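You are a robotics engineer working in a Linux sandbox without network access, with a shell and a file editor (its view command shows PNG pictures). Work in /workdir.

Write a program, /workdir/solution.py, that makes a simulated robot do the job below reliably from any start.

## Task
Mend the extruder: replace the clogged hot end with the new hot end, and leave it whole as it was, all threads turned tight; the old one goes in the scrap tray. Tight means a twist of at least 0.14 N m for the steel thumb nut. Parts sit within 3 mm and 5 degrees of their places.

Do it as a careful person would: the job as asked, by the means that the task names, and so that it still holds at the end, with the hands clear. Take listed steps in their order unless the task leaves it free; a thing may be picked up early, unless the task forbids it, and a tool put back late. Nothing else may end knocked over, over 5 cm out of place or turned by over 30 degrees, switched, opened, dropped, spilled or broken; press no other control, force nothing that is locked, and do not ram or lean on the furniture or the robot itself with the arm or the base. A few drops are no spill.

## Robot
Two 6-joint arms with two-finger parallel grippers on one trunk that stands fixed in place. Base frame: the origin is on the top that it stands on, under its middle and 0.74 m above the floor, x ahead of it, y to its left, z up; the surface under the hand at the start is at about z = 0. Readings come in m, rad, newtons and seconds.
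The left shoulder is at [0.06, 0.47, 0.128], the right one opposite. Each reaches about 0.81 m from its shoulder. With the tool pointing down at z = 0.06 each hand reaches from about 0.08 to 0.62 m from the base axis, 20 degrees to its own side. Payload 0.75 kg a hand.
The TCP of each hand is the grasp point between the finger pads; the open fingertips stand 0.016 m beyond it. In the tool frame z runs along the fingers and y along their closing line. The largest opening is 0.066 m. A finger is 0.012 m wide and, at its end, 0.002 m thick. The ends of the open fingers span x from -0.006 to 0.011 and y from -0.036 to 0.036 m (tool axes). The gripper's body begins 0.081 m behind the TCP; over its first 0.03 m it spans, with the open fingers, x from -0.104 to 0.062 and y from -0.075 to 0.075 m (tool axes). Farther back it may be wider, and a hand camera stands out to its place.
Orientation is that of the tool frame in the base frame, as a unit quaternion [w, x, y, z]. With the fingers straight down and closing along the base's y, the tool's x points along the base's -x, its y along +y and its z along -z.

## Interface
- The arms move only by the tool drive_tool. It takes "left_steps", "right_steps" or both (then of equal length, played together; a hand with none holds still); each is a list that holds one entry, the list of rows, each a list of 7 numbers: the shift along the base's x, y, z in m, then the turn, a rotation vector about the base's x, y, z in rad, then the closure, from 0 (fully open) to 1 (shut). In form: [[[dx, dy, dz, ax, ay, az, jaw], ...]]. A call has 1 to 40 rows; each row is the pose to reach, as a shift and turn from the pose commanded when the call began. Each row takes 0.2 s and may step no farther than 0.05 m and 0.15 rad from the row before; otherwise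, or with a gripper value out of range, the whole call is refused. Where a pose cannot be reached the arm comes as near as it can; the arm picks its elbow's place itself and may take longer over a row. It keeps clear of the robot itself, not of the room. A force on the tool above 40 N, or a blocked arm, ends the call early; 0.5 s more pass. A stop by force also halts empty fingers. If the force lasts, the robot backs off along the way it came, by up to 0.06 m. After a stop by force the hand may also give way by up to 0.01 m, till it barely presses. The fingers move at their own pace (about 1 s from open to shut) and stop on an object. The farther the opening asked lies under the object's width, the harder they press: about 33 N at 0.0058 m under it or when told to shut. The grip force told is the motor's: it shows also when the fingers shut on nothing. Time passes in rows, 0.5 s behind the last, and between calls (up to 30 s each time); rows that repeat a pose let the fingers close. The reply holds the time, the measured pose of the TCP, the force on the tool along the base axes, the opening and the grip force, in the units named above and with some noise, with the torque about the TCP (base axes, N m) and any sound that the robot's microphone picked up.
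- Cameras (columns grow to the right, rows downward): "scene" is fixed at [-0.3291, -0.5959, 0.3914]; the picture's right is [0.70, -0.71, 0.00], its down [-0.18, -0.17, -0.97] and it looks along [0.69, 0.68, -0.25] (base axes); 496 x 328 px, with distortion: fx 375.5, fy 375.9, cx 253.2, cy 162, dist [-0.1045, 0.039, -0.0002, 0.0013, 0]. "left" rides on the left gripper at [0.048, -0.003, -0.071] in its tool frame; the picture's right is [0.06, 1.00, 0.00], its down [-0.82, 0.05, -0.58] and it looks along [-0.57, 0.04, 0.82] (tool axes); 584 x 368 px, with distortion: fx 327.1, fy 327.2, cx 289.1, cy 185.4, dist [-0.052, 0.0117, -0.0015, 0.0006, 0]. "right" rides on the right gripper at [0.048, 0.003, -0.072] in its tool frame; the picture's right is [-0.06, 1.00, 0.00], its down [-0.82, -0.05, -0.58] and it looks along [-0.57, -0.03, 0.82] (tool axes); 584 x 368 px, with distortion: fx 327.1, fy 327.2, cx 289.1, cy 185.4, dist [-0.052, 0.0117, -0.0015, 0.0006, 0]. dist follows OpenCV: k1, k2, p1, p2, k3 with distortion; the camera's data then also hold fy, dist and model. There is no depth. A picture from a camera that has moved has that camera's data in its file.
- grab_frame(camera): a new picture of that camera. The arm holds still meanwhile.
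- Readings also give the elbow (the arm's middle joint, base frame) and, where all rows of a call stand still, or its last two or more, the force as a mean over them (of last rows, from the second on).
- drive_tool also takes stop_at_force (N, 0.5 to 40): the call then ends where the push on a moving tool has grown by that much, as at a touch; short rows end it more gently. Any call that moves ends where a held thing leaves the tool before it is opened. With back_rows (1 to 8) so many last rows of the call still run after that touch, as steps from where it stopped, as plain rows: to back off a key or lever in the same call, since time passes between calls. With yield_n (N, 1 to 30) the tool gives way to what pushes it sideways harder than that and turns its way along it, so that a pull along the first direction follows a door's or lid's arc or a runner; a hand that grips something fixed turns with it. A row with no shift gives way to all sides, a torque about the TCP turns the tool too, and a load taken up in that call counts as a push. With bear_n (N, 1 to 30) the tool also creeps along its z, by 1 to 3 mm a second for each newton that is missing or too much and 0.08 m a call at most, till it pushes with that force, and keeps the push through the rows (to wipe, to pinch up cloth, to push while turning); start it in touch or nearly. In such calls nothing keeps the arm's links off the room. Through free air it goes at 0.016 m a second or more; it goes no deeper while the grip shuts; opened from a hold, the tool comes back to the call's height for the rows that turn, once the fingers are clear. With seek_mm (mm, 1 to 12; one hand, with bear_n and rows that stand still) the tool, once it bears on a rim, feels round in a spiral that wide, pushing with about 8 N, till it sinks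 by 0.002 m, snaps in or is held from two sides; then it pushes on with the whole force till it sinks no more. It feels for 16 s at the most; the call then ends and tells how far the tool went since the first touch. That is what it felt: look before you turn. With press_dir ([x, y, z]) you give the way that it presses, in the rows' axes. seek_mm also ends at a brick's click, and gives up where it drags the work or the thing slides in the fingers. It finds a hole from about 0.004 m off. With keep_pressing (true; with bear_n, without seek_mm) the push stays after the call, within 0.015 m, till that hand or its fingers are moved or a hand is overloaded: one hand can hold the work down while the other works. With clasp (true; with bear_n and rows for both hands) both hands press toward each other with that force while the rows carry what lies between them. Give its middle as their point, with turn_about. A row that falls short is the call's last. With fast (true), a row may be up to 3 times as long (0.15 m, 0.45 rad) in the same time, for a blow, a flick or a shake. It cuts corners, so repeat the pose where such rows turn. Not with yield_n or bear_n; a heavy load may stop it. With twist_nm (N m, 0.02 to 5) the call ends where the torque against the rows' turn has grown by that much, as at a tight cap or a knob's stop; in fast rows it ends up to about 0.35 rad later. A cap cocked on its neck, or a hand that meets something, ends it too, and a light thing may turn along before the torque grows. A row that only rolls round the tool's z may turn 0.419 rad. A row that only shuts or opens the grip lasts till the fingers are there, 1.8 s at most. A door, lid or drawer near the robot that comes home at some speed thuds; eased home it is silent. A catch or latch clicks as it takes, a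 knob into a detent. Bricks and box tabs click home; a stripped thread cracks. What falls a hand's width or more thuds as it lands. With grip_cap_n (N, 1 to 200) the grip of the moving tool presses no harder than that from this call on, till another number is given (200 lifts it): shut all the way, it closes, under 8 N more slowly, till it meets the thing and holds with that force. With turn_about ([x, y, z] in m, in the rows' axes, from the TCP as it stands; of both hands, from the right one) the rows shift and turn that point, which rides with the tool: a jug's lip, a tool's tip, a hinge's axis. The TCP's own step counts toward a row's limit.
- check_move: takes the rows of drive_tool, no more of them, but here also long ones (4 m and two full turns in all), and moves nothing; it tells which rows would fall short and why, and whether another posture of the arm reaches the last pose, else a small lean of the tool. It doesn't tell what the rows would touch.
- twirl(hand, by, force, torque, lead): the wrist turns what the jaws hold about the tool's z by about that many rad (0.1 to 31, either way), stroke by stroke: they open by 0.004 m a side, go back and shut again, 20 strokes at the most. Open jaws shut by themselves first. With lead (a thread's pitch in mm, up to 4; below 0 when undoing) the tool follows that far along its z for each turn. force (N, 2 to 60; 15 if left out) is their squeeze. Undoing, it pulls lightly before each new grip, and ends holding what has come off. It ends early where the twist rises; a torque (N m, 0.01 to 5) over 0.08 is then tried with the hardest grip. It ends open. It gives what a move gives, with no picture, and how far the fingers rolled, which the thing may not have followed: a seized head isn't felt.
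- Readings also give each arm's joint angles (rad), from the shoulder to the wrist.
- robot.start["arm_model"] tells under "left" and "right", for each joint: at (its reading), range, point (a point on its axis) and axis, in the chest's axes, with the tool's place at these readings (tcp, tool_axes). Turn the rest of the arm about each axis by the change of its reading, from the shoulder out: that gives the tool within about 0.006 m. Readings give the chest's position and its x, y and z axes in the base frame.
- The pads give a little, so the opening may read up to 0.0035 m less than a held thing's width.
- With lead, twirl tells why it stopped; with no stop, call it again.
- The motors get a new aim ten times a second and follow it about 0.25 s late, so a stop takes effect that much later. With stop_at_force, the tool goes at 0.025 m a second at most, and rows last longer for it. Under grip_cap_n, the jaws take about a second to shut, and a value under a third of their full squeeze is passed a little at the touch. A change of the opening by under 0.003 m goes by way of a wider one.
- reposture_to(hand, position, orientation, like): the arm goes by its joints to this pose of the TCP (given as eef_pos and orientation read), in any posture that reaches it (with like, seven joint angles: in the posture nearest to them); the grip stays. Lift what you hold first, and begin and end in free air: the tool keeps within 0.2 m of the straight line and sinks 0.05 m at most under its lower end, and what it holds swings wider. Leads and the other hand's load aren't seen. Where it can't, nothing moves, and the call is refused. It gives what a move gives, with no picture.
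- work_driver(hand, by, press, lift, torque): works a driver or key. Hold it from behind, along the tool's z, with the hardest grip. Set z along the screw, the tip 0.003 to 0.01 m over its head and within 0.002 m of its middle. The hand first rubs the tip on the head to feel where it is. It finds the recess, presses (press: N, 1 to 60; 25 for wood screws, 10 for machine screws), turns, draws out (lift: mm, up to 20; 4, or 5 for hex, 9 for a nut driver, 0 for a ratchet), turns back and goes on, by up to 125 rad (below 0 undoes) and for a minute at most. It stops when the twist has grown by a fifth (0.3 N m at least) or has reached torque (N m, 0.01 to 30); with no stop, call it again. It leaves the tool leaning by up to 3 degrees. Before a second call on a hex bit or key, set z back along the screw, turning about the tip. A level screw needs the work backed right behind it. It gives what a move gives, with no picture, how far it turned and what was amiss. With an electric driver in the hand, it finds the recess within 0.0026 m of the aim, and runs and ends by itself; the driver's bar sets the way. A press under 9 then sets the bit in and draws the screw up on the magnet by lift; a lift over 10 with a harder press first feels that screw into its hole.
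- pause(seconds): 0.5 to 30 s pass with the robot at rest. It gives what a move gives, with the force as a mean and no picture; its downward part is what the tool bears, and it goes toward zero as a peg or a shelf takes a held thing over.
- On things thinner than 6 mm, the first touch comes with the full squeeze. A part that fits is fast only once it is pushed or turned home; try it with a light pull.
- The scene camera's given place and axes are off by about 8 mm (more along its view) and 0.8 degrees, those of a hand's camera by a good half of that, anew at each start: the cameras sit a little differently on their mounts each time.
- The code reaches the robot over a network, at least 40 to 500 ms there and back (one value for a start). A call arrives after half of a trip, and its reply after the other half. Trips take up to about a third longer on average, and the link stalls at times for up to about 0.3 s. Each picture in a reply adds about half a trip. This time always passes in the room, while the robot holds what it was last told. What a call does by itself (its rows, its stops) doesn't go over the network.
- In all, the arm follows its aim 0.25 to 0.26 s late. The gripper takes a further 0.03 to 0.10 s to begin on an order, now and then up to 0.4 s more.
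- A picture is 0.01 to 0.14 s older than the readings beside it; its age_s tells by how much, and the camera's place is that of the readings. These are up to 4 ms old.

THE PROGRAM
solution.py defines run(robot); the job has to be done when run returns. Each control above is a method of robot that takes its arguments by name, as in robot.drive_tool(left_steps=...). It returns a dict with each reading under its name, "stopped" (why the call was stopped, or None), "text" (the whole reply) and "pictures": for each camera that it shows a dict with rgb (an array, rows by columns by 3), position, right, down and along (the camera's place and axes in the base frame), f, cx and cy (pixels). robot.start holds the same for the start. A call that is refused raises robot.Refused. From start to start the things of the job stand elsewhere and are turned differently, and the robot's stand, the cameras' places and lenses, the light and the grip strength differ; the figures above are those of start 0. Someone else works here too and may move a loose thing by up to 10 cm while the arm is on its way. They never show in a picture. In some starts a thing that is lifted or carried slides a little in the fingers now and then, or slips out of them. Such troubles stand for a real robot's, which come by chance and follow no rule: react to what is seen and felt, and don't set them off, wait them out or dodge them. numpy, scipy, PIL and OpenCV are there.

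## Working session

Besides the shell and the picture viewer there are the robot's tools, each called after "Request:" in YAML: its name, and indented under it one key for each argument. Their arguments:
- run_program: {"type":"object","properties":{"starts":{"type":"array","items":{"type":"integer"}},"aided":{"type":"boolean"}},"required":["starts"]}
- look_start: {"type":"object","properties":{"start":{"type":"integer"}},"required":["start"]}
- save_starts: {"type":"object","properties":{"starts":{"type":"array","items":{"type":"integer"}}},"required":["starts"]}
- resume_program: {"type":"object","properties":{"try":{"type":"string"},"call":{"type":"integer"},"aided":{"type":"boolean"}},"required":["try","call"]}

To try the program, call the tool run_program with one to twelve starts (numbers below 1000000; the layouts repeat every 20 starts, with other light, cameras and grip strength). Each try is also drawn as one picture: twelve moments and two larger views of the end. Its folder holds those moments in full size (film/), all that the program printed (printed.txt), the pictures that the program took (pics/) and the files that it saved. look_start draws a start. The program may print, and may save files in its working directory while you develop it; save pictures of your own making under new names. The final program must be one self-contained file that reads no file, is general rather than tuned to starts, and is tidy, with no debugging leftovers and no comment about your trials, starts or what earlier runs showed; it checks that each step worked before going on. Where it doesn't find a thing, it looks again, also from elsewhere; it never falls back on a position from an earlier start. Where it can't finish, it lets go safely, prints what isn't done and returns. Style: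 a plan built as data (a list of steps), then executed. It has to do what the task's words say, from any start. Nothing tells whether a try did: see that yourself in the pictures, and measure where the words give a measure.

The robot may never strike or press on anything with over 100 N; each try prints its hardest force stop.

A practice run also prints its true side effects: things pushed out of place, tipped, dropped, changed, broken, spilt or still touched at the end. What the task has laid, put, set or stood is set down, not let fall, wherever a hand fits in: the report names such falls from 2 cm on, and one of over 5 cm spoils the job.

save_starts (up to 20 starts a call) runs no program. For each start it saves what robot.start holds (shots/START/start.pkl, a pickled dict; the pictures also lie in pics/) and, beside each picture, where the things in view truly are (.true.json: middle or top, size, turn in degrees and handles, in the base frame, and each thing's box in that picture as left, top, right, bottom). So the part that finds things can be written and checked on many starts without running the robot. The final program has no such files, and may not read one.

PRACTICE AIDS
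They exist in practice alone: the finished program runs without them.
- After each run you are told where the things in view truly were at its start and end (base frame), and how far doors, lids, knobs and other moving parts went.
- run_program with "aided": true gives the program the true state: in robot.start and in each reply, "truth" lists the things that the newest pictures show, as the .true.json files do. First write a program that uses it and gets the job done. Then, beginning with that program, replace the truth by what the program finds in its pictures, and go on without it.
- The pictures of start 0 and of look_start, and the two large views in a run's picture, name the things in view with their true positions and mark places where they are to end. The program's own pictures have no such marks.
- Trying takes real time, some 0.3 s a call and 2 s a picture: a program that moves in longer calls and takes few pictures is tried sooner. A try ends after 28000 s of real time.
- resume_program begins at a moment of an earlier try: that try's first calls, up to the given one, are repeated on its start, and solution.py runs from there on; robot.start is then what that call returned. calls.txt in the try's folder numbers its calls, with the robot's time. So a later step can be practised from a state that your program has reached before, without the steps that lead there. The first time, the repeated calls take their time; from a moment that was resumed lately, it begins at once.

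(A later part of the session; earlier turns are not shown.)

```bash
cd /workdir && ls && wc -l src/*.py
```

```text
build.py
dev
lay.py
pics
runs
shots
solution.py
src
start0
   95 src/a_head.py
   87 src/b_solid.py
   88 src/c_shapes.py
  233 src/d_vision.py
  327 src/e_arm.py
  335 src/f_scene.py
  194 src/g_way.py
  139 src/h_looking.py
  449 src/i_steps.py
 1947 total
```

```bash
cd /workdir && cat src/a_head.py src/b_solid.py src/c_shapes.py
```

```text
"""Replaces the clogged hot end of the extruder and puts the extruder together again.

The job is a list of steps (PLAN, at the end of this file).  Every part is found by fitting
a model of its edges to the pictures of the hand cameras.  The same fits tell how the hands
truly stand, which the joint readings give only roughly.
"""
from copy import copy
from functools import lru_cache, partial

import cv2
import numpy as np
from scipy.spatial import KDTree
from scipy.spatial.transform import Rotation

MM = 0.001
DEG = np.pi / 180
UP = np.array([0.0, 0.0, 1.0])


# ---------------------------------------------------------------- poses (4 x 4 matrices)

def rot(vector):
    return cv2.Rodrigues(np.array(vector, float))[0]


def rotvec(matrix):
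    return Rotation.from_matrix(matrix).as_rotvec()


def square(axes):
    """The rotation whose columns are nearest to these three axes."""
    u, _, vt = np.linalg.svd(np.array(axes, float).T)
    return u @ vt


def pose(place=(0, 0, 0), axes=None):
    T = np.eye(4)
    T[:3, 3] = place
    if axes is not None:
        T[:3, :3] = axes
    return T


def place_mm(x, y, z, yaw=0.0, pitch=0.0):
    """A pose from millimetres and degrees."""
    return pose(np.array([x, y, z]) * MM, rot([0, 0, yaw * DEG]) @ rot([0, pitch * DEG, 0]))


def inverse(T):
    return pose(-T[:3, :3].T @ T[:3, 3], T[:3, :3].T)


def carry(T, points):
    return np.asarray(points, float) @ T[:3, :3].T + T[:3, 3]


def shifted(T, shift):
    return pose(T[:3, 3] + shift, T[:3, :3])


def nudge(twist, centre):
    """The motion that turns by twist[3:] about centre and shifts by twist[:3]."""
    R = rot(twist[3:])
    return pose(centre - R @ centre + twist[:3], R)


def between(A, B):
    """Shift and turn, along the base axes, that lead from pose A to pose B."""
    return np.r_[B[:3, 3] - A[:3, 3], rotvec(B[:3, :3] @ A[:3, :3].T)]


def moved(T, twist):
    return pose(T[:3, 3] + twist[:3], rot(twist[3:]) @ T[:3, :3])


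def norm(vector):
    return float(np.linalg.norm(vector))


def unit(vector):
    return np.asarray(vector, float) / max(norm(vector), 1e-12)


def heading(vector):
    return float(np.arctan2(vector[1], vector[0]))


def wrap(angle):
    return (angle + np.pi) % (2 * np.pi) - np.pi


def spread(shift_mm, turn_deg):
    """Standard deviations of a pose, from one or three values for each half."""
    return np.r_[np.broadcast_to(shift_mm, 3) * MM, np.broadcast_to(turn_deg, 3) * DEG]


# ---------------------------------------------------------------- shapes (given in mm)

(TABLE, WOOD, BURNT, ORANGE, BLACK, STEEL, WHITE, PALE, BORE, HEATER, BLUE, BRASS, RED, SOOT, FINGER,
 ANY, HIDDEN) = range(17)


class Solid:
    """A convex body, lofted through rings of points."""

    def __init__(self, rings, side, ends=None):
        rings = np.asarray(rings, float) * MM
        k, n, _ = rings.shape
        self.rings, self.corners = rings, rings.reshape(-1, 3)
        index = np.arange(k * n).reshape(k, n)
        after = np.roll(index, -1, 1)
        quads = np.stack([index[:-1], after[:-1], after[1:], index[1:]], -1).reshape(-1, 4)
        q = self.corners[quads]
        caps = [np.cross(r - r.mean(0), np.roll(r, -1, 0) - r.mean(0)).sum(0) for r in rings[[0, -1]]]
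        normals = np.vstack([np.cross(q[:, 2] - q[:, 0], q[:, 3] - q[:, 1]), caps])
        centres = np.vstack([q.mean(1), rings[[0, -1]].mean(1)])
        normals *= np.sign(((centres - self.corners.mean(0)) * normals).sum(1))[:, None]
        self.normals = normals / np.linalg.norm(normals, axis=1)[:, None]
        self.offsets = (self.normals * centres).sum(1)
        ends = side if ends is None else ends
        self.material = np.r_[np.resize(side, (k - 1) * n), ends, ends]
        face = index[:-1]
        stack = np.vstack([np.full(n, (k - 1) * n), face, np.full(n, (k - 1) * n + 1)])
        self.edges = np.c_[np.r_[index.ravel(), face.ravel()], np.r_[after.ravel(), index[1:].ravel()]]
        self.edge_faces = np.c_[np.r_[stack[:-1].ravel(), face.ravel()],
                                np.r_[stack[1:].ravel(), np.roll(face, 1, 1).ravel()]]

    def entry(self, eye, rays):
        """For each ray, how far along it the body begins (inf if it misses) and the material there."""
        gap = self.offsets - self.normals @ eye
        rate = rays @ self.normals.T
        with np.errstate(divide="ignore", invalid="ignore"):
            t = gap / rate
        enter = np.where(rate < 0, t, -np.inf)
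        near = enter.max(1)
        far = np.where(rate >= 0, t, np.inf).min(1)
        return np.where((near < far) & (far > 0), near, np.inf), self.material[enter.argmax(1)]

    def gap(self, points):
        """A lower bound of each point's distance from the body."""
        return (points @ self.normals.T - self.offsets).max(1)

    def skin(self, spacing):
        """Points all over the surface."""
        middles = np.broadcast_to(self.rings.mean(1, keepdims=True), self.rings.shape)
        rings, points = [middles[0], *self.rings, middles[-1]], []
        for low, high in zip(rings, rings[1:]):
            for ring in np.linspace(low, high, 2 + int(np.linalg.norm(high - low, axis=1).max() / spacing)):
                after = np.roll(ring, -1, 0)
                points += list(np.linspace(ring, after, 2 + int(np.linalg.norm(after - ring, axis=1).max() / spacing)))
        return np.vstack(points)


def cloud(solids, spacing):
    """Points on the surfaces of the solids, about so far apart; of close neighbours the outermost is kept."""
    points = np.vstack([solid.skin(spacing) for solid in solids])
    points = points[np.argsort(-np.linalg.norm(points - points.mean(0), axis=1))]
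    return points[np.unique(np.rint(points / spacing), axis=0, return_index=True)[1]]


def board(x, y, z, side, ends=None, corner=0.0, steps=4):
    """A box over three ranges; its upright edges may be rounded."""
    points = []
    for i, (sx, sy) in enumerate([(1, 1), (0, 1), (0, 0), (1, 0)]):
        centre = np.array([x[sx] - (2 * sx - 1) * corner, y[sy] - (2 * sy - 1) * corner])
        for a in np.linspace(i, i + 1, steps if corner else 1) * np.pi / 2:
            points.append(centre + corner * np.array([np.cos(a), np.sin(a)]))
    return Solid([[[*p, h] for p in points] for h in z], side, ends)


def turned(profile, side, ends=None, at=(0, 0), sides=24):
    """A turned body about an upright axis, from (radius, height) pairs."""
    a = np.arange(sides) * 2 * np.pi / sides
    grow = 1 + (np.pi / sides) ** 2 / 3
    return Solid([np.c_[at[0] + grow * r * np.cos(a), at[1] + grow * r * np.sin(a), np.full(sides, h)]
                  for r, h in profile], side, ends)


def hole(radius, height, at=(0, 0), material=ANY):
    """The mouth of a hole, as a patch on the face that it pierces."""
    return turned([(radius, height - 0.02), (radius, height + 0.02)], material, at=at, sides=20)



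def chamfered(x, half, z, cut, material):
    """A bar along x with its four long edges cut."""
    ring = [(-half, z[0] + cut), (cut - half, z[0]), (half - cut, z[0]), (half, z[0] + cut),
            (half, z[1] - cut), (half - cut, z[1]), (cut - half, z[1]), (-half, z[1] - cut)]
    return Solid([[[end, *p] for p in ring] for end in x], material)


def bench(x, foot, inner, outer):
    """A plywood bench, 80 mm high, of a foot, two walls and a top."""
    return ([board(x, (-foot, foot), (0, 4), BURNT, WOOD, 2, 2), board(x, (-outer, outer), (70, 80), BURNT, WOOD, 2, 2)]
            + [board(x, y, (4, 70), [WOOD, BURNT], WOOD) for y in ((-outer, -inner), (inner, outer))])


def hot_end(top, body, collar, heater, nozzle, bore):
    """Its origin is under the collar; z points to the stub."""
    return [turned([(6.7, -25.9), (8.9, -23.6), (8.9, 0)], body), turned([(13.4, 0), (13.4, 4.9)], collar),
            turned([(5.9, 4.9), (5.9, 18), (5, 19)], body, top), turned([(2, -36.2), (2, -25.9)], ANY, sides=12),
            turned([(5.2, -50.2), (7.7, -47.8), (7.7, -37.2), (6.7, -36.2)], heater),
            turned([(0.7, -59.5), (3.8, -56.2), (3.8, -50.2)], nozzle, sides=16),
            hole(1.5, 19, material=bore)]


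def fingers(opening, material=HIDDEN, margin=0.0):
    """The two fingers in the tool frame."""
    h, m, solids = opening / 2 / MM, margin, []
    for s in (-1, 1):
        rings = [[(front + m, s * (h + inner - m), z), (back - m, s * (h + inner - m), z),
                  (back - m, s * (h + outer + m), z), (front + m, s * (h + outer + m), z)]
                 for front, back, inner, outer, z in ((19.5, -21.4, 5.5, 26.3, -40), (8.4, -1.5, -0.07, 1.57, 15.4 + m))]
        solids += [Solid(rings, material),
                   board((-40, 23), sorted((s * (h + 8), s * (h + 60))), (-70, -36), HIDDEN)]
    return solids


def leaflet(ends):
    """The wedge that the leaning leaflet takes up; its foot lies along y."""
    side = [(0, 0), (193, 0), (193, 270), (138, 270)]
    return [Solid([[(x, y, z) for x, z in side] for y in ends], HIDDEN)]


STUDS = [(2, -52), (2, 52)]
SOCKET = (-10, 0)
STUD_TOP = 107.5
STAND = (bench((-38, 34), 88, 62, 72) + [hole(9.6, 80, SOCKET)]
         + [turned([(2, 80), (2, STUD_TOP - 1.3), (0.9, STUD_TOP)], ANY, at=at, sides=10) for at in STUDS])
RACK = bench((-22, 22), 61, 35, 45) + [hole(9.6, 80, (0, y)) for y in (-20, 20)]
TRAY = ([board((-72, 72), (-52, 52), (0, 4), RED, corner=10)]
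        + [board((-65, 65), y, (4, 35), RED) for y in ((-55, -50), (50, 55))]
        + [board(x, (-45, 45), (4, 35), RED) for x in ((-75, -70), (70, 75))]
        + [turned([(8, 4), (8, 35)], RED, at=(x, y), sides=8) for x in (-65, 65) for y in (-45, 45)])
PLATE = [board((-27, 27), (-64, 64), (0, 12), ORANGE, corner=3), hole(7, 12, (-8, 0)),
         *(hole(2.6, 12, (4, y)) for _, y in STUDS)]
KNOB = (-10, 0, 49.5)
MOTOR = [board((-24, 26), (-64, 64), (0, 6), BLACK, corner=3), board((-20, 0), (-17, 17), (6, 42), BLACK),
         *(chamfered(x, 17.5, (7, 41.7), 3, m) for x, m in (((0, 6), STEEL), ((6, 21), BLACK), ((21, 27), STEEL))),
         turned([(3.9, 42), (3.9, KNOB[2] - 1), (2.9, KNOB[2])], BLUE, at=KNOB[:2], sides=16),
         board((-27.5, -20), (-16, 16), (17.5, 34), HIDDEN)]
NUT = [turned([(9.35, 0), (9.85, 0.8), (9.85, 12)], ANY, STEEL), hole(2.7, 12)]
NEW_HOT_END = hot_end(WHITE, WHITE, STEEL, HEATER, BRASS, BORE)
SHADED_HOT_END = hot_end(PALE, ANY, ANY, HEATER, BRASS, BORE)
OLD_HOT_END = hot_end(SOOT, SOOT, SOOT, SOOT, SOOT, SOOT)
LEAFLET_WIDTH = 420
WALL = [board((0, 40), (-600, 600), (0, 600), HIDDEN)]
TRUNK = [turned([(52, 0), (52, 55), (34, 118)], HIDDEN, sides=12),
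         Solid([np.array([[-25, -22, 0], [25, -22, 0], [25, 22, 0], [-25, 22, 0]]) + [x, 0, z]
                for x, z in ((0, 100), (-190, 500))], HIDDEN)]
TABLE_TOP = [board((-900, 900), (-900, 900), (-20, 0), TABLE)]
ARM_FOOT = [turned([(115, 0), (115, 30)], HIDDEN, sides=12), turned([(75, 30), (75, 170)], HIDDEN, sides=12),
            board((-240, 0), (-85, 85), (0, 100), HIDDEN)]

# Colours are ranges of (brightness, red - green, blue - green), as logarithms and less the table's own.
TABLE_TINT = (4.9, -0.15, -0.18)
COLOURS = {TABLE: ((-0.8, -0.06, -0.06), (0.3, 0.05, 0.05)),
           WOOD: ((-1.0, 0.22, -0.35), (0.4, 0.42, -0.08)),
           BURNT: ((-2.5, 0.15, -0.13), (-1.1, 0.5, 0.2)),
           ORANGE: ((-1.0, 0.6, -1.2), (0.2, 1.0, -0.38)),
           BLACK: ((-2.2, 0.08, 0.05), (-0.62, 0.25, 0.25)),
           STEEL: ((-0.6, 0.08, 0.03), (0.7, 0.25, 0.2)),
           WHITE: ((-0.1, 0.12, 0.05), (0.8, 0.26, 0.18)),
           PALE: ((-1.4, 0.07, -0.03), (0.8, 0.26, 0.2)),
           HEATER: ((-1.1, 0.51, -1.2), (0.2, 0.9, -0.38)),
           BLUE: ((-1.0, -0.7, 0.45), (0.1, -0.1, 1.0)),
           BRASS: ((-1.2, 0.25, -1.3), (0.3, 0.6, -0.4)),
           RED: ((-1.3, 0.7, -0.2), (0.1, 1.4, 0.15)),
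           SOOT: ((-2.5, 0.1, -0.3), (-0.5, 0.6, 0.2)),
           FINGER: ((-2.5, 0.05, -0.05), (-0.6, 0.25, 0.2))}
```

```bash
cd /workdir && cat src/d_vision.py src/e_arm.py
```

```text
# ---------------------------------------------------------------- seeing

COLOUR_SOFTNESS = np.array([0.2, 0.05, 0.06], np.float32)
BORDER = 14


def camera_pose(picture):
    return pose(picture["position"], square([picture["right"], picture["down"], picture["along"]]))


def blobs(mask, smallest, most=15):
    """The columns and rows of each patch in the mask, the largest first."""
    _, labels, stats, _ = cv2.connectedComponentsWithStats(mask.astype(np.uint8))
    order = [i for i in np.argsort(-stats[:, 4]) if i > 0 and stats[i, 4] >= smallest]
    return [np.argwhere(labels == i)[:, ::-1] for i in order[:most]]


class View:
    """A picture without distortion, and how well each pixel suits each material."""

    def __init__(self, picture):
        rgb = np.asarray(picture["rgb"])[:, :, :3]
        self.pose = camera_pose(picture)
        self.f = float(picture["f"])
        self.centre = np.array([picture["cx"], picture["cy"]], float) + BORDER
        self.size = np.array(rgb.shape[1::-1]) + 2 * BORDER
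        lens = np.array([[self.f, 0, picture["cx"]], [0, picture.get("fy", self.f), picture["cy"]], [0, 0, 1]])
        ideal = np.array([[self.f, 0, self.centre[0]], [0, self.f, self.centre[1]], [0, 0, 1]])
        mx, my = cv2.initUndistortRectifyMap(lens, np.array(picture.get("dist", np.zeros(5)), float), None, ideal,
                                             tuple(int(n) for n in self.size), cv2.CV_32FC1)
        self.valid = (mx > 1) & (my > 1) & (mx < rgb.shape[1] - 2) & (my < rgb.shape[0] - 2)
        self.rgb = cv2.remap(rgb.astype(np.float32), mx, my, cv2.INTER_CUBIC, borderMode=cv2.BORDER_REPLICATE)
        logs = np.log(np.maximum(cv2.GaussianBlur(self.rgb, (0, 0), 0.8), 0) + 8)
        tint = np.dstack([logs.mean(2), logs[..., 0] - logs[..., 1], logs[..., 2] - logs[..., 1]])
        green = (tint[..., 1] < -0.06) & (tint[..., 2] < -0.04) & (tint[..., 0] > 4) & self.valid
        self.tint = tint - (np.median(tint[green], 0) if green.sum() > 500 else np.float32(TABLE_TINT))
        self.suits = np.ones((HIDDEN + 1,) + self.valid.shape, np.float32)
        for material, (low, high) in COLOURS.items():
            excess = np.maximum(np.maximum(np.float32(low) - self.tint, self.tint - np.float32(high)), 0)
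            self.suits[material] = np.exp(-0.5 * ((excess / COLOUR_SOFTNESS) ** 2).sum(2))
        pit = cv2.morphologyEx(tint[..., 0], cv2.MORPH_BLACKHAT, cv2.getStructuringElement(cv2.MORPH_ELLIPSE, (21, 21)))
        self.suits[BORE] = np.clip(pit / 0.15 - 0.5, 0, 1)

    def project(self, points):
        p = carry(inverse(self.pose), points)
        return self.f * p[..., :2] / np.maximum(p[..., 2:], 0.004) + self.centre

    def rays(self, pixels):
        flat = (np.asarray(pixels, float) - self.centre) / self.f
        return np.concatenate([flat, np.ones_like(flat[..., :1])], -1) @ self.pose[:3, :3].T

    def on_level(self, pixels, height):
        rays, eye = self.rays(pixels), self.pose[:3, 3]
        return eye + rays * (height - eye[2]) / np.minimum(rays[..., 2:], -0.02)

    def lookup(self, pixels):
        """Whole-number columns and rows of pixels, and whether they lie in the picture."""
        x, y = np.moveaxis(np.clip(np.rint(pixels), 0, self.size - 1).astype(int), -1, 0)
        return x, y, self.valid[y, x]

    def shows(self, points, material):
        """How well the picture suits the material at these points, and whether they lie in it."""
        x, y, seen = self.lookup(self.project(points))
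        suits = cv2.erode(self.suits[material], np.ones((3, 3), np.uint8))
        return suits[y, x], seen & (carry(inverse(self.pose), points)[..., 2] > 0.02)

    def in_sight(self, points, bodies):
        """Which of the points lie in the picture, and not behind the bodies."""
        pixels, depth = self.project(points), carry(inverse(self.pose), points)[:, 2]
        return self.lookup(pixels)[2] & (depth > 0.02) & (self.cast(pixels, bodies)[0] > depth - 3 * MM)

    def cast(self, pixels, bodies):
        """Depth and material of what the bodies, (solids, pose) pairs, show at these pixels."""
        depth, material = np.full(len(pixels), np.inf), np.full(len(pixels), ANY)
        rays = self.rays(pixels)
        for solids, T in bodies:
            eye, local = carry(inverse(T), self.pose[:3, 3]), rays @ T[:3, :3]
            for solid in solids:
                corners = carry(T, solid.corners)
                near = np.arange(len(pixels))
                if carry(inverse(self.pose), corners)[:, 2].min() > 0.004:
                    box = self.project(corners)
                    near = near[((pixels >= box.min(0)) & (pixels <= box.max(0))).all(1)]
                d, m = solid.entry(eye, local[near])
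                first = d < depth[near]
                depth[near[first]], material[near[first]] = d[first], m[first]
        return depth, material


class Outline:
    """Points along the visible edges of some bodies, with the material expected on each side."""

    def __init__(self, view, bodies, others=(), spacing=3.0):
        points, along, source = [], [], []
        for b, (solids, T) in enumerate(bodies):
            eye = carry(inverse(T), view.pose[:3, 3])
            for s, solid in enumerate(solids):
                front = (solid.normals @ eye > solid.offsets)[solid.edge_faces]
                kinds = solid.material[solid.edge_faces]
                shown = np.flatnonzero((front[:, 0] != front[:, 1]) | front.all(1) & (kinds[:, 0] != kinds[:, 1]))
                ends = carry(T, solid.corners[solid.edges[shown]])
                drawn = view.project(ends)
                length = np.minimum(np.linalg.norm(drawn[:, 1] - drawn[:, 0], axis=1), 900)
                reach = np.cumsum(length)
                marks = np.arange(spacing / 2, length.sum(), spacing)
                edge = np.minimum(np.searchsorted(reach, marks), len(reach) - 1)
                part = 1 - (reach[edge] - marks) / length[edge]
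                points.append(ends[edge, 0] + part[:, None] * (ends[edge, 1] - ends[edge, 0]))
                along.append(ends[edge, 1] - ends[edge, 0])
                source.append(np.c_[np.full(len(edge), b), np.full(len(edge), s), shown[edge], part])
        points, along, source = np.vstack(points), np.vstack(along), np.vstack(source)
        depth = carry(inverse(view.pose), points)[:, 2]
        pixels = view.project(points)
        keep = (depth > 0.015) & view.lookup(pixels)[2]
        points, along, source, depth, pixels = (a[keep] for a in (points, along, source, depth, pixels))
        step = view.project(points + along * 0.01) - pixels
        normals = np.c_[step[:, 1], -step[:, 0]] / np.maximum(np.linalg.norm(step, axis=1), 1e-9)[:, None]
        probes = (pixels + np.array([-0.3, 0.3, -2.2, 2.2])[:, None, None] * normals).reshape(-1, 2)
        hit, kind = (a.reshape(4, -1) for a in view.cast(probes, list(bodies) + list(others)))
        keep = ((hit[:2].min(0) > depth - 1.5 * MM) & (np.abs(hit[:2] - depth).min(0) < 4 * MM)
                & (kind[0] != kind[1]) & (kind[:2] == kind[2:]).all(0) & (kind != HIDDEN).all(0))
        self.points, self.normals, self.sides, self.source = points[keep], normals[keep], kind[2:, keep], source[keep]

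    def thinned(self, count):
        thin, every = copy(self), max(1, len(self.points) // count)
        thin.points, thin.normals, thin.sides = self.points[::every], self.normals[::every], self.sides[:, ::every]
        return thin

    def agreement(self, view, pixels, offset=2.0):
        """How well the colours on both sides of the points suit, for pixels of shape (..., points, 2)."""
        x, y, seen = zip(*(view.lookup(pixels + sign * offset * self.normals) for sign in (-1, 1)))
        score = 1.0
        for here, there in ((0, 1), (1, 0)):
            own = view.suits[self.sides[here], y[here], x[here]]
            unlike = 1 - 0.75 * view.suits[self.sides[there], y[here], x[here]]
            score = score * np.where(self.sides[here] == ANY, unlike, own) * seen[here]
        return score

    def match(self, view, reach):
        """For each point, the likeliest edge in the picture within reach along its normal, and a weight."""
        pixels = view.project(self.points)
        steps = np.arange(-reach - 2, reach + 2.01, 0.5)
        line = pixels + steps[:, None, None] * self.normals
        tangent = self.normals[:, ::-1] * [-1, 1]
        colour = 0
        for slide in (-1.0, 0.0, 1.0):
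            at = (line + slide * tangent).astype(np.float32)
            colour = colour + cv2.remap(view.rgb, at[..., 0], at[..., 1], cv2.INTER_LINEAR) / 3
        slope = np.linalg.norm(colour[4:] - colour[:-4], axis=2)
        steps, line = steps[2:-2], line[2:-2]
        peak = np.zeros(slope.shape, bool)
        peak[1:-1] = (slope[1:-1] >= slope[:-2]) & (slope[1:-1] > slope[2:])
        strength = np.clip((slope - 6) / (slope + 20), 0, 1)
        score = peak * strength * (0.02 + self.agreement(view, line))
        best = np.clip((score * np.exp(-0.5 * (steps[:, None] / reach) ** 2)).argmax(0), 1, len(steps) - 2)
        column = np.arange(len(pixels))
        before, top, behind = (slope[best + i, column] for i in (-1, 0, 1))
        fine = np.clip(0.25 * (before - behind) / np.minimum(before - 2 * top + behind, -1e-6), -0.5, 0.5)
        found = pixels + (steps[best] + fine)[:, None] * self.normals
        return found, np.clip(score[best, column] * 2, 0, 1)


class Fit:
    """The motion that brings bodies onto their edges in the pictures, and how well they then match."""

    def __init__(self, twist, centre, covariance, share=0.0, count=0):
        self.twist, self.centre, self.covariance = twist, centre, covariance
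        self.motion, self.share, self.count = nudge(twist, centre), share, count


def slide_into_place(view, outline, centre, deviation):
    """Coarse search: breeds twists, within the deviation, till the colours beside the edges suit best."""
    outline = outline.thinned(160)
    arms = outline.points - centre

    def drawn(twists):
        return view.project(outline.points + twists[:, None, :3] + np.cross(twists[:, None, 3:], arms))

    gain = np.linalg.norm(drawn(np.eye(6) * 1e-4) - drawn(np.zeros((1, 6))), axis=2).mean(1) / 1e-4
    random = np.random.default_rng(0)
    kept = np.zeros((1, 6))
    twists = random.normal(size=(1500, 6)) * deviation * 1.2
    for offset in np.geomspace(np.clip((gain * deviation).max() / 2, 3, 9), 2.5, 5):
        twists = np.vstack([kept, twists])
        pixels = drawn(twists)
        score = (outline.agreement(view, pixels, offset) + outline.agreement(view, pixels, 2.5)).mean(1)
        kept = twists[np.argsort(-score * np.exp(-0.01 * ((twists / deviation) ** 2).sum(1)))[:20]]
        twists = np.repeat(kept, 20, 0) + random.normal(size=(400, 6)) * np.minimum(0.5 * offset / gain, 0.4 * deviation)
    return kept[0]


def fit_edges(views, bodies, centre, deviation, coarse=True, reaches=(8, 5, 3, 2, 2)):
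    """Moves the bodies as one, by about the given deviation at most, till their edges match the views.

    views holds (view, bodies that hide them) pairs.
    """
    twist = np.zeros(6)

    def outlines():
        motion = nudge(twist, centre)
        placed = [(solids, motion @ T) for solids, T in bodies]
        drawn = [(view, Outline(view, placed, others)) for view, others in views]
        return [(view, outline) for view, outline in drawn if len(outline.points) >= 8]

    drawn = outlines()
    if coarse and drawn:
        twist = slide_into_place(*drawn[0], centre, deviation)
        drawn = outlines()
    for reach in reaches:
        if not drawn:
            return Fit(np.zeros(6), centre, np.diag(deviation ** 2))
        start = nudge(twist, centre)
        matches = [outline.match(view, reach) for view, outline in drawn]
        for scale in (reach / 2, reach / 3, max(reach / 5, 0.5)):
            motion = nudge(twist, centre) @ inverse(start)
            rows, errors, weights = [], [], []
            for (view, outline), (found, weight) in zip(drawn, matches):
                points = carry(motion, outline.points)
                local = carry(inverse(view.pose), points)
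                n = outline.normals
                pull = np.c_[n, -(n * local[:, :2]).sum(1) / local[:, 2]] * view.f / local[:, 2:] @ view.pose[:3, :3].T
                rows.append(np.c_[pull, np.cross(points - centre - twist[:3], pull)])
                errors.append(((found - view.project(points)) * n).sum(1))
                weights.append(weight)
            rows, errors, weights = np.vstack(rows), np.hstack(errors), np.hstack(weights)
            trust = weights / (1 + (errors / scale) ** 2) ** 2 / (2.5 * scale) ** 2
            information = (rows.T * trust) @ rows + np.diag(deviation ** -2.0)
            twist = twist + np.linalg.solve(information, (rows.T * trust) @ errors - twist / deviation ** 2)
        drawn = outlines()
    good = (np.abs(errors) < 1.0) & (weights > 0.2)
    return Fit(twist, centre, np.linalg.inv(information), float(good.mean()), int(good.sum()))


# ---------------------------------------------------------------- the arms

JOINTS = [0, 1, 3, 4, 5, 6]
PLAY = np.array([3.0, 12.5, 6.5, 2.5, 3.5, 2.5]) * 1e-3    # how far a joint trails its command, in rad
FINE = [1, 3, 4, 5]
FRICTION = np.array([24.0, 24.0, 11.0])                    # force readings beyond these, in N, mean a contact
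FULL_OPENING = 66 * MM
DOWN = np.diag([-1.0, 1.0, -1.0])


class Trouble(Exception):
    """A step didn't work."""


def screws(axes, points, centre):
    """How the centre shifts and turns, in columns, with a turn about each of these lines."""
    return np.vstack([np.cross(axes, centre - points).T, axes.T])


class Chain:
    """The kinematics of an arm, in the base frame. The last joint counts as turning about the tool's z."""

    def __init__(self, model, chest):
        self.tool = chest @ pose(model["tcp"], square(model["tool_axes"]))
        self.points = carry(chest, np.array(model["point"])[JOINTS])
        axes = np.array([chest[:3, :3] @ unit(model["axis"][j]) for j in JOINTS])
        self.signs = np.r_[np.ones(5), np.sign(axes[5] @ self.tool[:3, 2])]
        self.axes, self.start = axes * self.signs[:, None], np.array(model["at"])[JOINTS] * self.signs
        self.limits = np.sort(np.array(model["range"])[JOINTS] * self.signs[:, None])

    def forward(self, q):
        """The tool's pose, and a point on and the direction of each joint's axis."""
        R, t, points, axes = np.eye(3), np.zeros(3), np.empty((6, 3)), np.empty((6, 3))
        for i in range(6):
            points[i], axes[i] = R @ self.points[i] + t, R @ self.axes[i]
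            R = R @ rot(self.axes[i] * (q[i] - self.start[i]))
            t = points[i] - R @ self.points[i]
        return pose(t, R) @ self.tool, points, axes

    def solve(self, T, q):
        """The joint angles next to q that give this pose, or None."""
        for _ in range(30):
            now, points, axes = self.forward(q)
            error = between(now, T)
            if np.abs(error).max() < 1e-5:
                return q
            J = screws(axes, points, now[:3, 3])
            step = np.linalg.solve(J.T @ J + 1e-6 * np.eye(6), J.T @ error)
            q = q + step / max(1.0, np.abs(step).max() / 0.5)
        return None

    def posture(self, T):
        """The joint angles for this pose with the elbow up and the wrist bent down, or None."""
        wrist = carry(T, [0, 0, -norm(self.tool[:3, 3] - self.points[4])])
        swing = wrap(heading(wrist - self.points[1]) - heading(self.points[4] - self.points[1]))
        q = np.array([self.start[0] + swing * self.axes[0, 2], 0.0, 1.4, 0.0, 1.4, 0.0])
        now, _, axes = self.forward(q)
        q[5] = between(now, T)[3:] @ axes[5]
        q = self.solve(T, q)
        if q is not None and wrap(q[4]) < 0:
            q = np.r_[q[:3], q[3] + np.pi, -q[4], q[5] + np.pi]
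        return None if q is None else wrap(q)

    def ease(self, q):
        """Positive where the joints are clear of their stops, the elbow is bent and the wrist is not straight."""
        return min(np.minimum(q - self.limits[:, 0], self.limits[:, 1] - q).min() - 0.04, q[2] - 0.35, q[4] - 0.3)


class Calibration:
    """How each arm, its camera and its fingers differ from the readings, and where the base is beside the stand.

    The stand's frame is the frame of the whole job: x across it, y along it, z up from the table.
    A sighting compares a camera's pose, as a picture shows it, with camera(centre), which gives
    that pose as the state has it and how it shifts and turns about the centre with each part of the state.
    """

    def __init__(self):
        arm = np.r_[np.array([1.5, 1.5, 1.5, 3, 3, 3]) * DEG, spread(4.5, 0.45), np.full(3, MM)]
        self.prior = np.diag(np.r_[arm, arm, 3.0, 3.0, 3.0] ** -2)
        self.state, self.covariance, self.sightings = np.zeros(len(self.prior)), np.linalg.inv(self.prior), []

    def base(self):
        x, y, yaw = self.state[-3:]
        return pose([x, y, 0], rot(yaw * UP))

    def doubt(self, camera, centre):
        rates = camera(centre)[1]
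        return np.sqrt(np.diag(rates @ self.covariance @ rates.T))

    def learn(self, camera, shown, fit, floor):
        self.sightings.append((camera, shown, fit.centre, np.linalg.inv(fit.covariance + np.diag(floor ** 2))))
        for _ in range(12):
            information, pull = self.prior.copy(), -self.prior @ self.state
            for camera, shown, centre, weight in self.sightings:
                expected, rates = camera(centre)
                motion = shown @ inverse(expected)
                error = np.r_[carry(motion, centre) - centre, rotvec(motion[:3, :3])]
                trust = rates.T @ weight / np.sqrt(1 + error @ weight @ error / 8)
                information, pull = information + trust @ rates, pull + trust @ error
            self.covariance = np.linalg.inv(information)
            self.state = self.state + self.covariance @ pull
            if pull @ self.covariance @ pull < 0.05:
                break


class Hand:
    """An arm with its gripper and camera. Joint angles are as read; poses are true ones, in the stand's frame."""

    def __init__(self, robot, side, calibration):
        start = robot.start
        self.robot, self.side, self.calibration = robot, side, calibration
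        own = np.arange(15) + 15 * (side == "right")
        self.of_joints, self.of_mount, self.of_fingers = own[:6], own[6:12], own[12:]    # its share of the calibration
        self.outward = 1 if side == "left" else -1
        self.chain = Chain(start["arm_model"][side], pose(start["chest position"], square(start["chest axes"])))
        self.given_mount = inverse(self.chain.tool) @ camera_pose(start["pictures"][side])
        self.q, self.closure, self.load, self.parked = self.chain.start, 0.0, None, False
        self.blank = View(start["pictures"][side])
        self.read(start)
        commanded = self.chain.tool.copy()
        if norm(rotvec(commanded[:3, :3] @ DOWN)) < 3 * DEG:
            commanded[:3, :3] = DOWN
        self.aim, self.sag = self.q, self.chain.solve(commanded, self.q) - self.q

    def finger_offset(self):
        return self.calibration.state[self.of_fingers]

    def axes(self, q):
        """The tool's pose, and a point on and the direction of each joint's axis."""
        base = self.calibration.base()
        tool, points, axes = self.chain.forward(q + self.calibration.state[self.of_joints])
        return base @ tool @ pose(self.finger_offset()), carry(base, points), axes @ base[:3, :3].T

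    def tool(self, q=None):
        return self.axes(self.q if q is None else q)[0]

    def skeleton(self, q):
        """Where the shoulder, the elbow and the wrist are."""
        return self.axes(q)[1][[1, 2, 4]]

    def mount(self):
        return moved(self.given_mount, self.calibration.state[self.of_mount])

    def camera_on_tool(self, tool, centre):
        """The camera, in the sense of Calibration, on a tool of known pose."""
        eye, rates = tool @ self.mount(), np.zeros((6, len(self.calibration.state)))
        rates[:3, self.of_mount[:3]] = tool[:3, :3]
        rates[:, self.of_mount[3:]] = screws(tool[:3, :3].T, eye[:3, 3], centre)
        return eye, rates

    def camera_on_arm(self, q, centre):
        """The camera, in the sense of Calibration, at these joint angles."""
        tool, points, axes = self.axes(q)
        eye, rates = self.camera_on_tool(tool, centre)
        rates[:3, self.of_fingers] = tool[:3, :3]
        rates[:, self.of_joints] = screws(axes, points, centre)
        rates[:, -3:] = np.c_[np.eye(6, 2), screws(UP[None], self.calibration.base()[:3, 3], centre)]
        return eye, rates

    def joints(self, T, near=None, least=0.0):
        """The readings at which the tool has the pose T, or None where that is not within easy reach."""
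        offsets = self.calibration.state[self.of_joints]
        T = inverse(self.calibration.base()) @ T @ pose(-self.finger_offset())
        q = self.chain.posture(T) if near is None else self.chain.solve(T, near + offsets)
        return q - offsets if q is not None and self.chain.ease(q - offsets) > least else None

    def line(self, T, start=None, step=8 * MM):
        """Joint angles along the straight way to the pose T, or None."""
        path = [self.q if start is None else start]
        origin, least = self.tool(path[0]), min(self.chain.ease(path[0]), 0.0) - 0.03
        way = between(origin, T)
        for part in np.linspace(0, 1, 2 + int(max(norm(way[:3]) / step, norm(way[3:]) / 0.12)))[1:]:
            path.append(self.joints(moved(origin, way * part), path[-1], least))
            if path[-1] is None:
                return None
        return path[1:]

    def read(self, reply):
        w, x, y, z = reply[self.side + "_orientation"]
        T = pose(reply[self.side + "_eef_pos"], Rotation.from_quat([x, y, z, w]).as_matrix())
        rough = np.array(reply[self.side + "_joint angles"])[JOINTS] * self.chain.signs
        q = self.chain.solve(T, rough)
        self.q, self.opening = rough if q is None else q, reply[self.side + "_gripper_width"]
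        self.force = np.array(reply[self.side + "_force"])
        return reply

    def send(self, aims, closure=None, **options):
        """Commands these joint angles, one set to a row; tells whether all were run or an option stopped them."""
        self.closure, self.parked = self.closure if closure is None else closure, False
        for first in range(0, len(aims), 40):
            origin = self.chain.forward(self.aim + self.sag)[0]
            rows = [[*map(float, between(origin, self.chain.forward(aim + self.sag)[0])), self.closure]
                    for aim in aims[first:first + 40]]
            reply = self.read(self.robot.drive_tool(**{self.side + "_steps": [rows]}, **options))
            stop = reply["stopped"] or ("out of reach" if "out of reach" in reply["text"] else "")
            self.aim = self.q - self.sag if stop else aims[first + len(rows) - 1]
            if self.load and ("left the tool" in stop or self.opening < self.load.grip.width - 5 * MM):
                part = self.let_go()
                part.found = False
                raise Trouble("the " + part.name + " slipped out of the fingers")
            if "torque" in stop:
                return False
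            if stop:
                raise Trouble("the " + self.side + " arm stopped: " + stop)
        return True

    def let_go(self):
        """Notes that the part in the hand stays where it is now."""
        part, self.load = self.load, None
        part.pose, part.holder = self.tool() @ part.pose, None
        return part

    def follow(self, path, free=True):
        """Moves through the joint angles of the path, with each joint led by its play.

        In free air the command then stands in the middle of the play, wherever the arm has got to.
        """
        aims, side, last = [], np.zeros(6), self.q if free else self.aim
        for q in path:
            moving = np.abs(q - last) > 0.0006
            side, last = np.where(moving, np.sign(q - last), side), np.where(moving, q, last)
            aims.append(q + side * PLAY)
        self.send(self.in_steps([self.aim] + aims) + [aims[-1]] * 2 + [path[-1]])
        if free:
            if norm(self.force / FRICTION) > 1 and norm(between(self.tool(), self.tool(self.aim))[:3]) > 2 * MM:
                self.relax()
                raise Trouble("the " + self.side + " hand met something")
            self.aim, self.sag = self.q, self.sag + self.aim - self.q

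    def straight(self, T, free=True):
        path = self.line(T)
        if path is None:
            raise Trouble("the " + self.side + " arm cannot move straight there")
        self.follow(path, free)

    def creep(self, T, slack=5 * MM, step=8 * MM):
        """Goes straight to T in short moves till the tool is held up; gives the distance that is left."""
        path, way = self.line(T, step=step), unit(T[:3, 3] - self.tool()[:3, 3])
        if path is None:
            raise Trouble("the " + self.side + " arm cannot move straight there")
        for q in path:
            self.follow([q], free=False)
            #DEV note('   creep', mmdeg(between(self.tool(), self.tool(self.aim))))
            if between(self.tool(), self.tool(self.aim))[:3] @ way > slack or norm(self.force / FRICTION) > 1:
                break
        return between(self.tool(), T)[:3] @ way

    def in_steps(self, aims):
        """The same way, with more rows where one would be too long."""
        poses, rows = [self.chain.forward(q)[0] for q in aims], []
        for a, b, A, B in zip(aims, aims[1:], poses, poses[1:]):
            way = between(A, B)
            n = 1 + int(max(norm(way[:3]) / 0.035, norm(way[3:]) / 0.125, np.abs(b - a).max() / 0.16))
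            rows += [a + (b - a) * k / n for k in range(1, n + 1)]
        return rows

    def rates(self, point):
        """How a point that rides on the tool shifts and turns with each joint."""
        tool, points, axes = self.axes(self.q)
        return screws(axes, points, carry(tool, point))

    def settle(self, T, point=(0, 0, 0), within=0.4 * MM, tries=10):
        """Corrects the pose in free air, and gives the error that is left at this point of the tool.

        The last millimetres are left to the shoulder and the wrist, while friction holds the other joints still.
        """
        point, scale, sag = np.asarray(point, float), np.array([1, 1, 0.4, 0, 0, 0.05]), self.sag
        for attempt in range(tries + 1):
            error = between(self.tool() @ pose(point), T @ pose(point))
            #DEV note('   settle', mmdeg(error))
            upright = norm(error[3:5]) < (0.7 + 0.15 * attempt) * DEG
            if upright and norm(error * scale) < within or attempt == tries:
                return error
            rates, step = self.rates(point)[:, FINE] * scale[:, None], np.zeros(6)
            step[FINE] = np.linalg.solve(rates.T @ rates + 1e-4 * np.eye(4), rates.T @ (error * scale))
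            step[FINE] *= np.linalg.norm(rates, axis=0) * np.abs(step[FINE]) > 0.45 * within
            try:
                if norm(error[:3]) > 3 * MM or not upright or np.abs(step).max() > 1.5 * DEG:
                    self.straight(T)
                else:
                    self.follow([self.q + 0.8 * step])
            except Trouble:
                self.aim, self.sag = self.aim + self.sag - sag, sag
                raise

    def spin(self, angle, point, rise=0.0, step=0.38, **options):
        """Rolls the tool about its z through a point of it; anticlockwise, seen from the wrist, if positive."""
        start, aims = self.chain.forward(self.aim + self.sag)[0], [self.aim]
        for part in np.linspace(0, 1, 2 + int(abs(angle) / step))[1:]:
            T = start @ nudge(np.array([0, 0, -rise, 0, 0, -angle]) * part, point + self.finger_offset())
            aims.append(self.chain.solve(T, aims[-1] + self.sag) - self.sag)
        return self.send(aims[1:], **options)

    def lean(self, rise):
        """Commands the tool up or down by the shoulder alone; gives how far it stays behind."""
        step, height = np.zeros(6), self.tool()[2, 3] + rise
        step[1] = rise / self.rates(np.zeros(3))[2, 1]
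        aim = np.where(step == 0, self.aim, self.q + step + np.sign(step) * PLAY)
        self.send(self.in_steps([self.aim, (self.aim + aim) / 2, aim, aim]))
        return (height - self.tool()[2, 3]) * np.sign(rise)

    def relax(self):
        """Takes the push off whatever the tool touches."""
        self.send(self.in_steps([self.aim, self.q]))

    def set_opening(self, opening):
        closure = float(np.clip(1 - opening / FULL_OPENING, 0, 1))
        if closure != self.closure:
            self.send([self.aim] * 2, closure)

    def look(self):
        view = View(self.robot.grab_frame(camera=self.side)["pictures"][self.side])
        view.hand, view.q, view.opening = self, self.q, self.opening
        return self.place(view)

    def imagine(self, q):
        """A view with the camera's place at these joint angles, to tell what it could show."""
        view = copy(self.blank)
        view.hand, view.q, view.opening = self, q, self.opening if self.load else FULL_OPENING
        return self.place(view)

    def place(self, view):
        """Gives the view the pose that the calibration now says."""
        view.tool = self.tool(view.q)
        view.pose = view.tool @ self.mount()
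        return view
```

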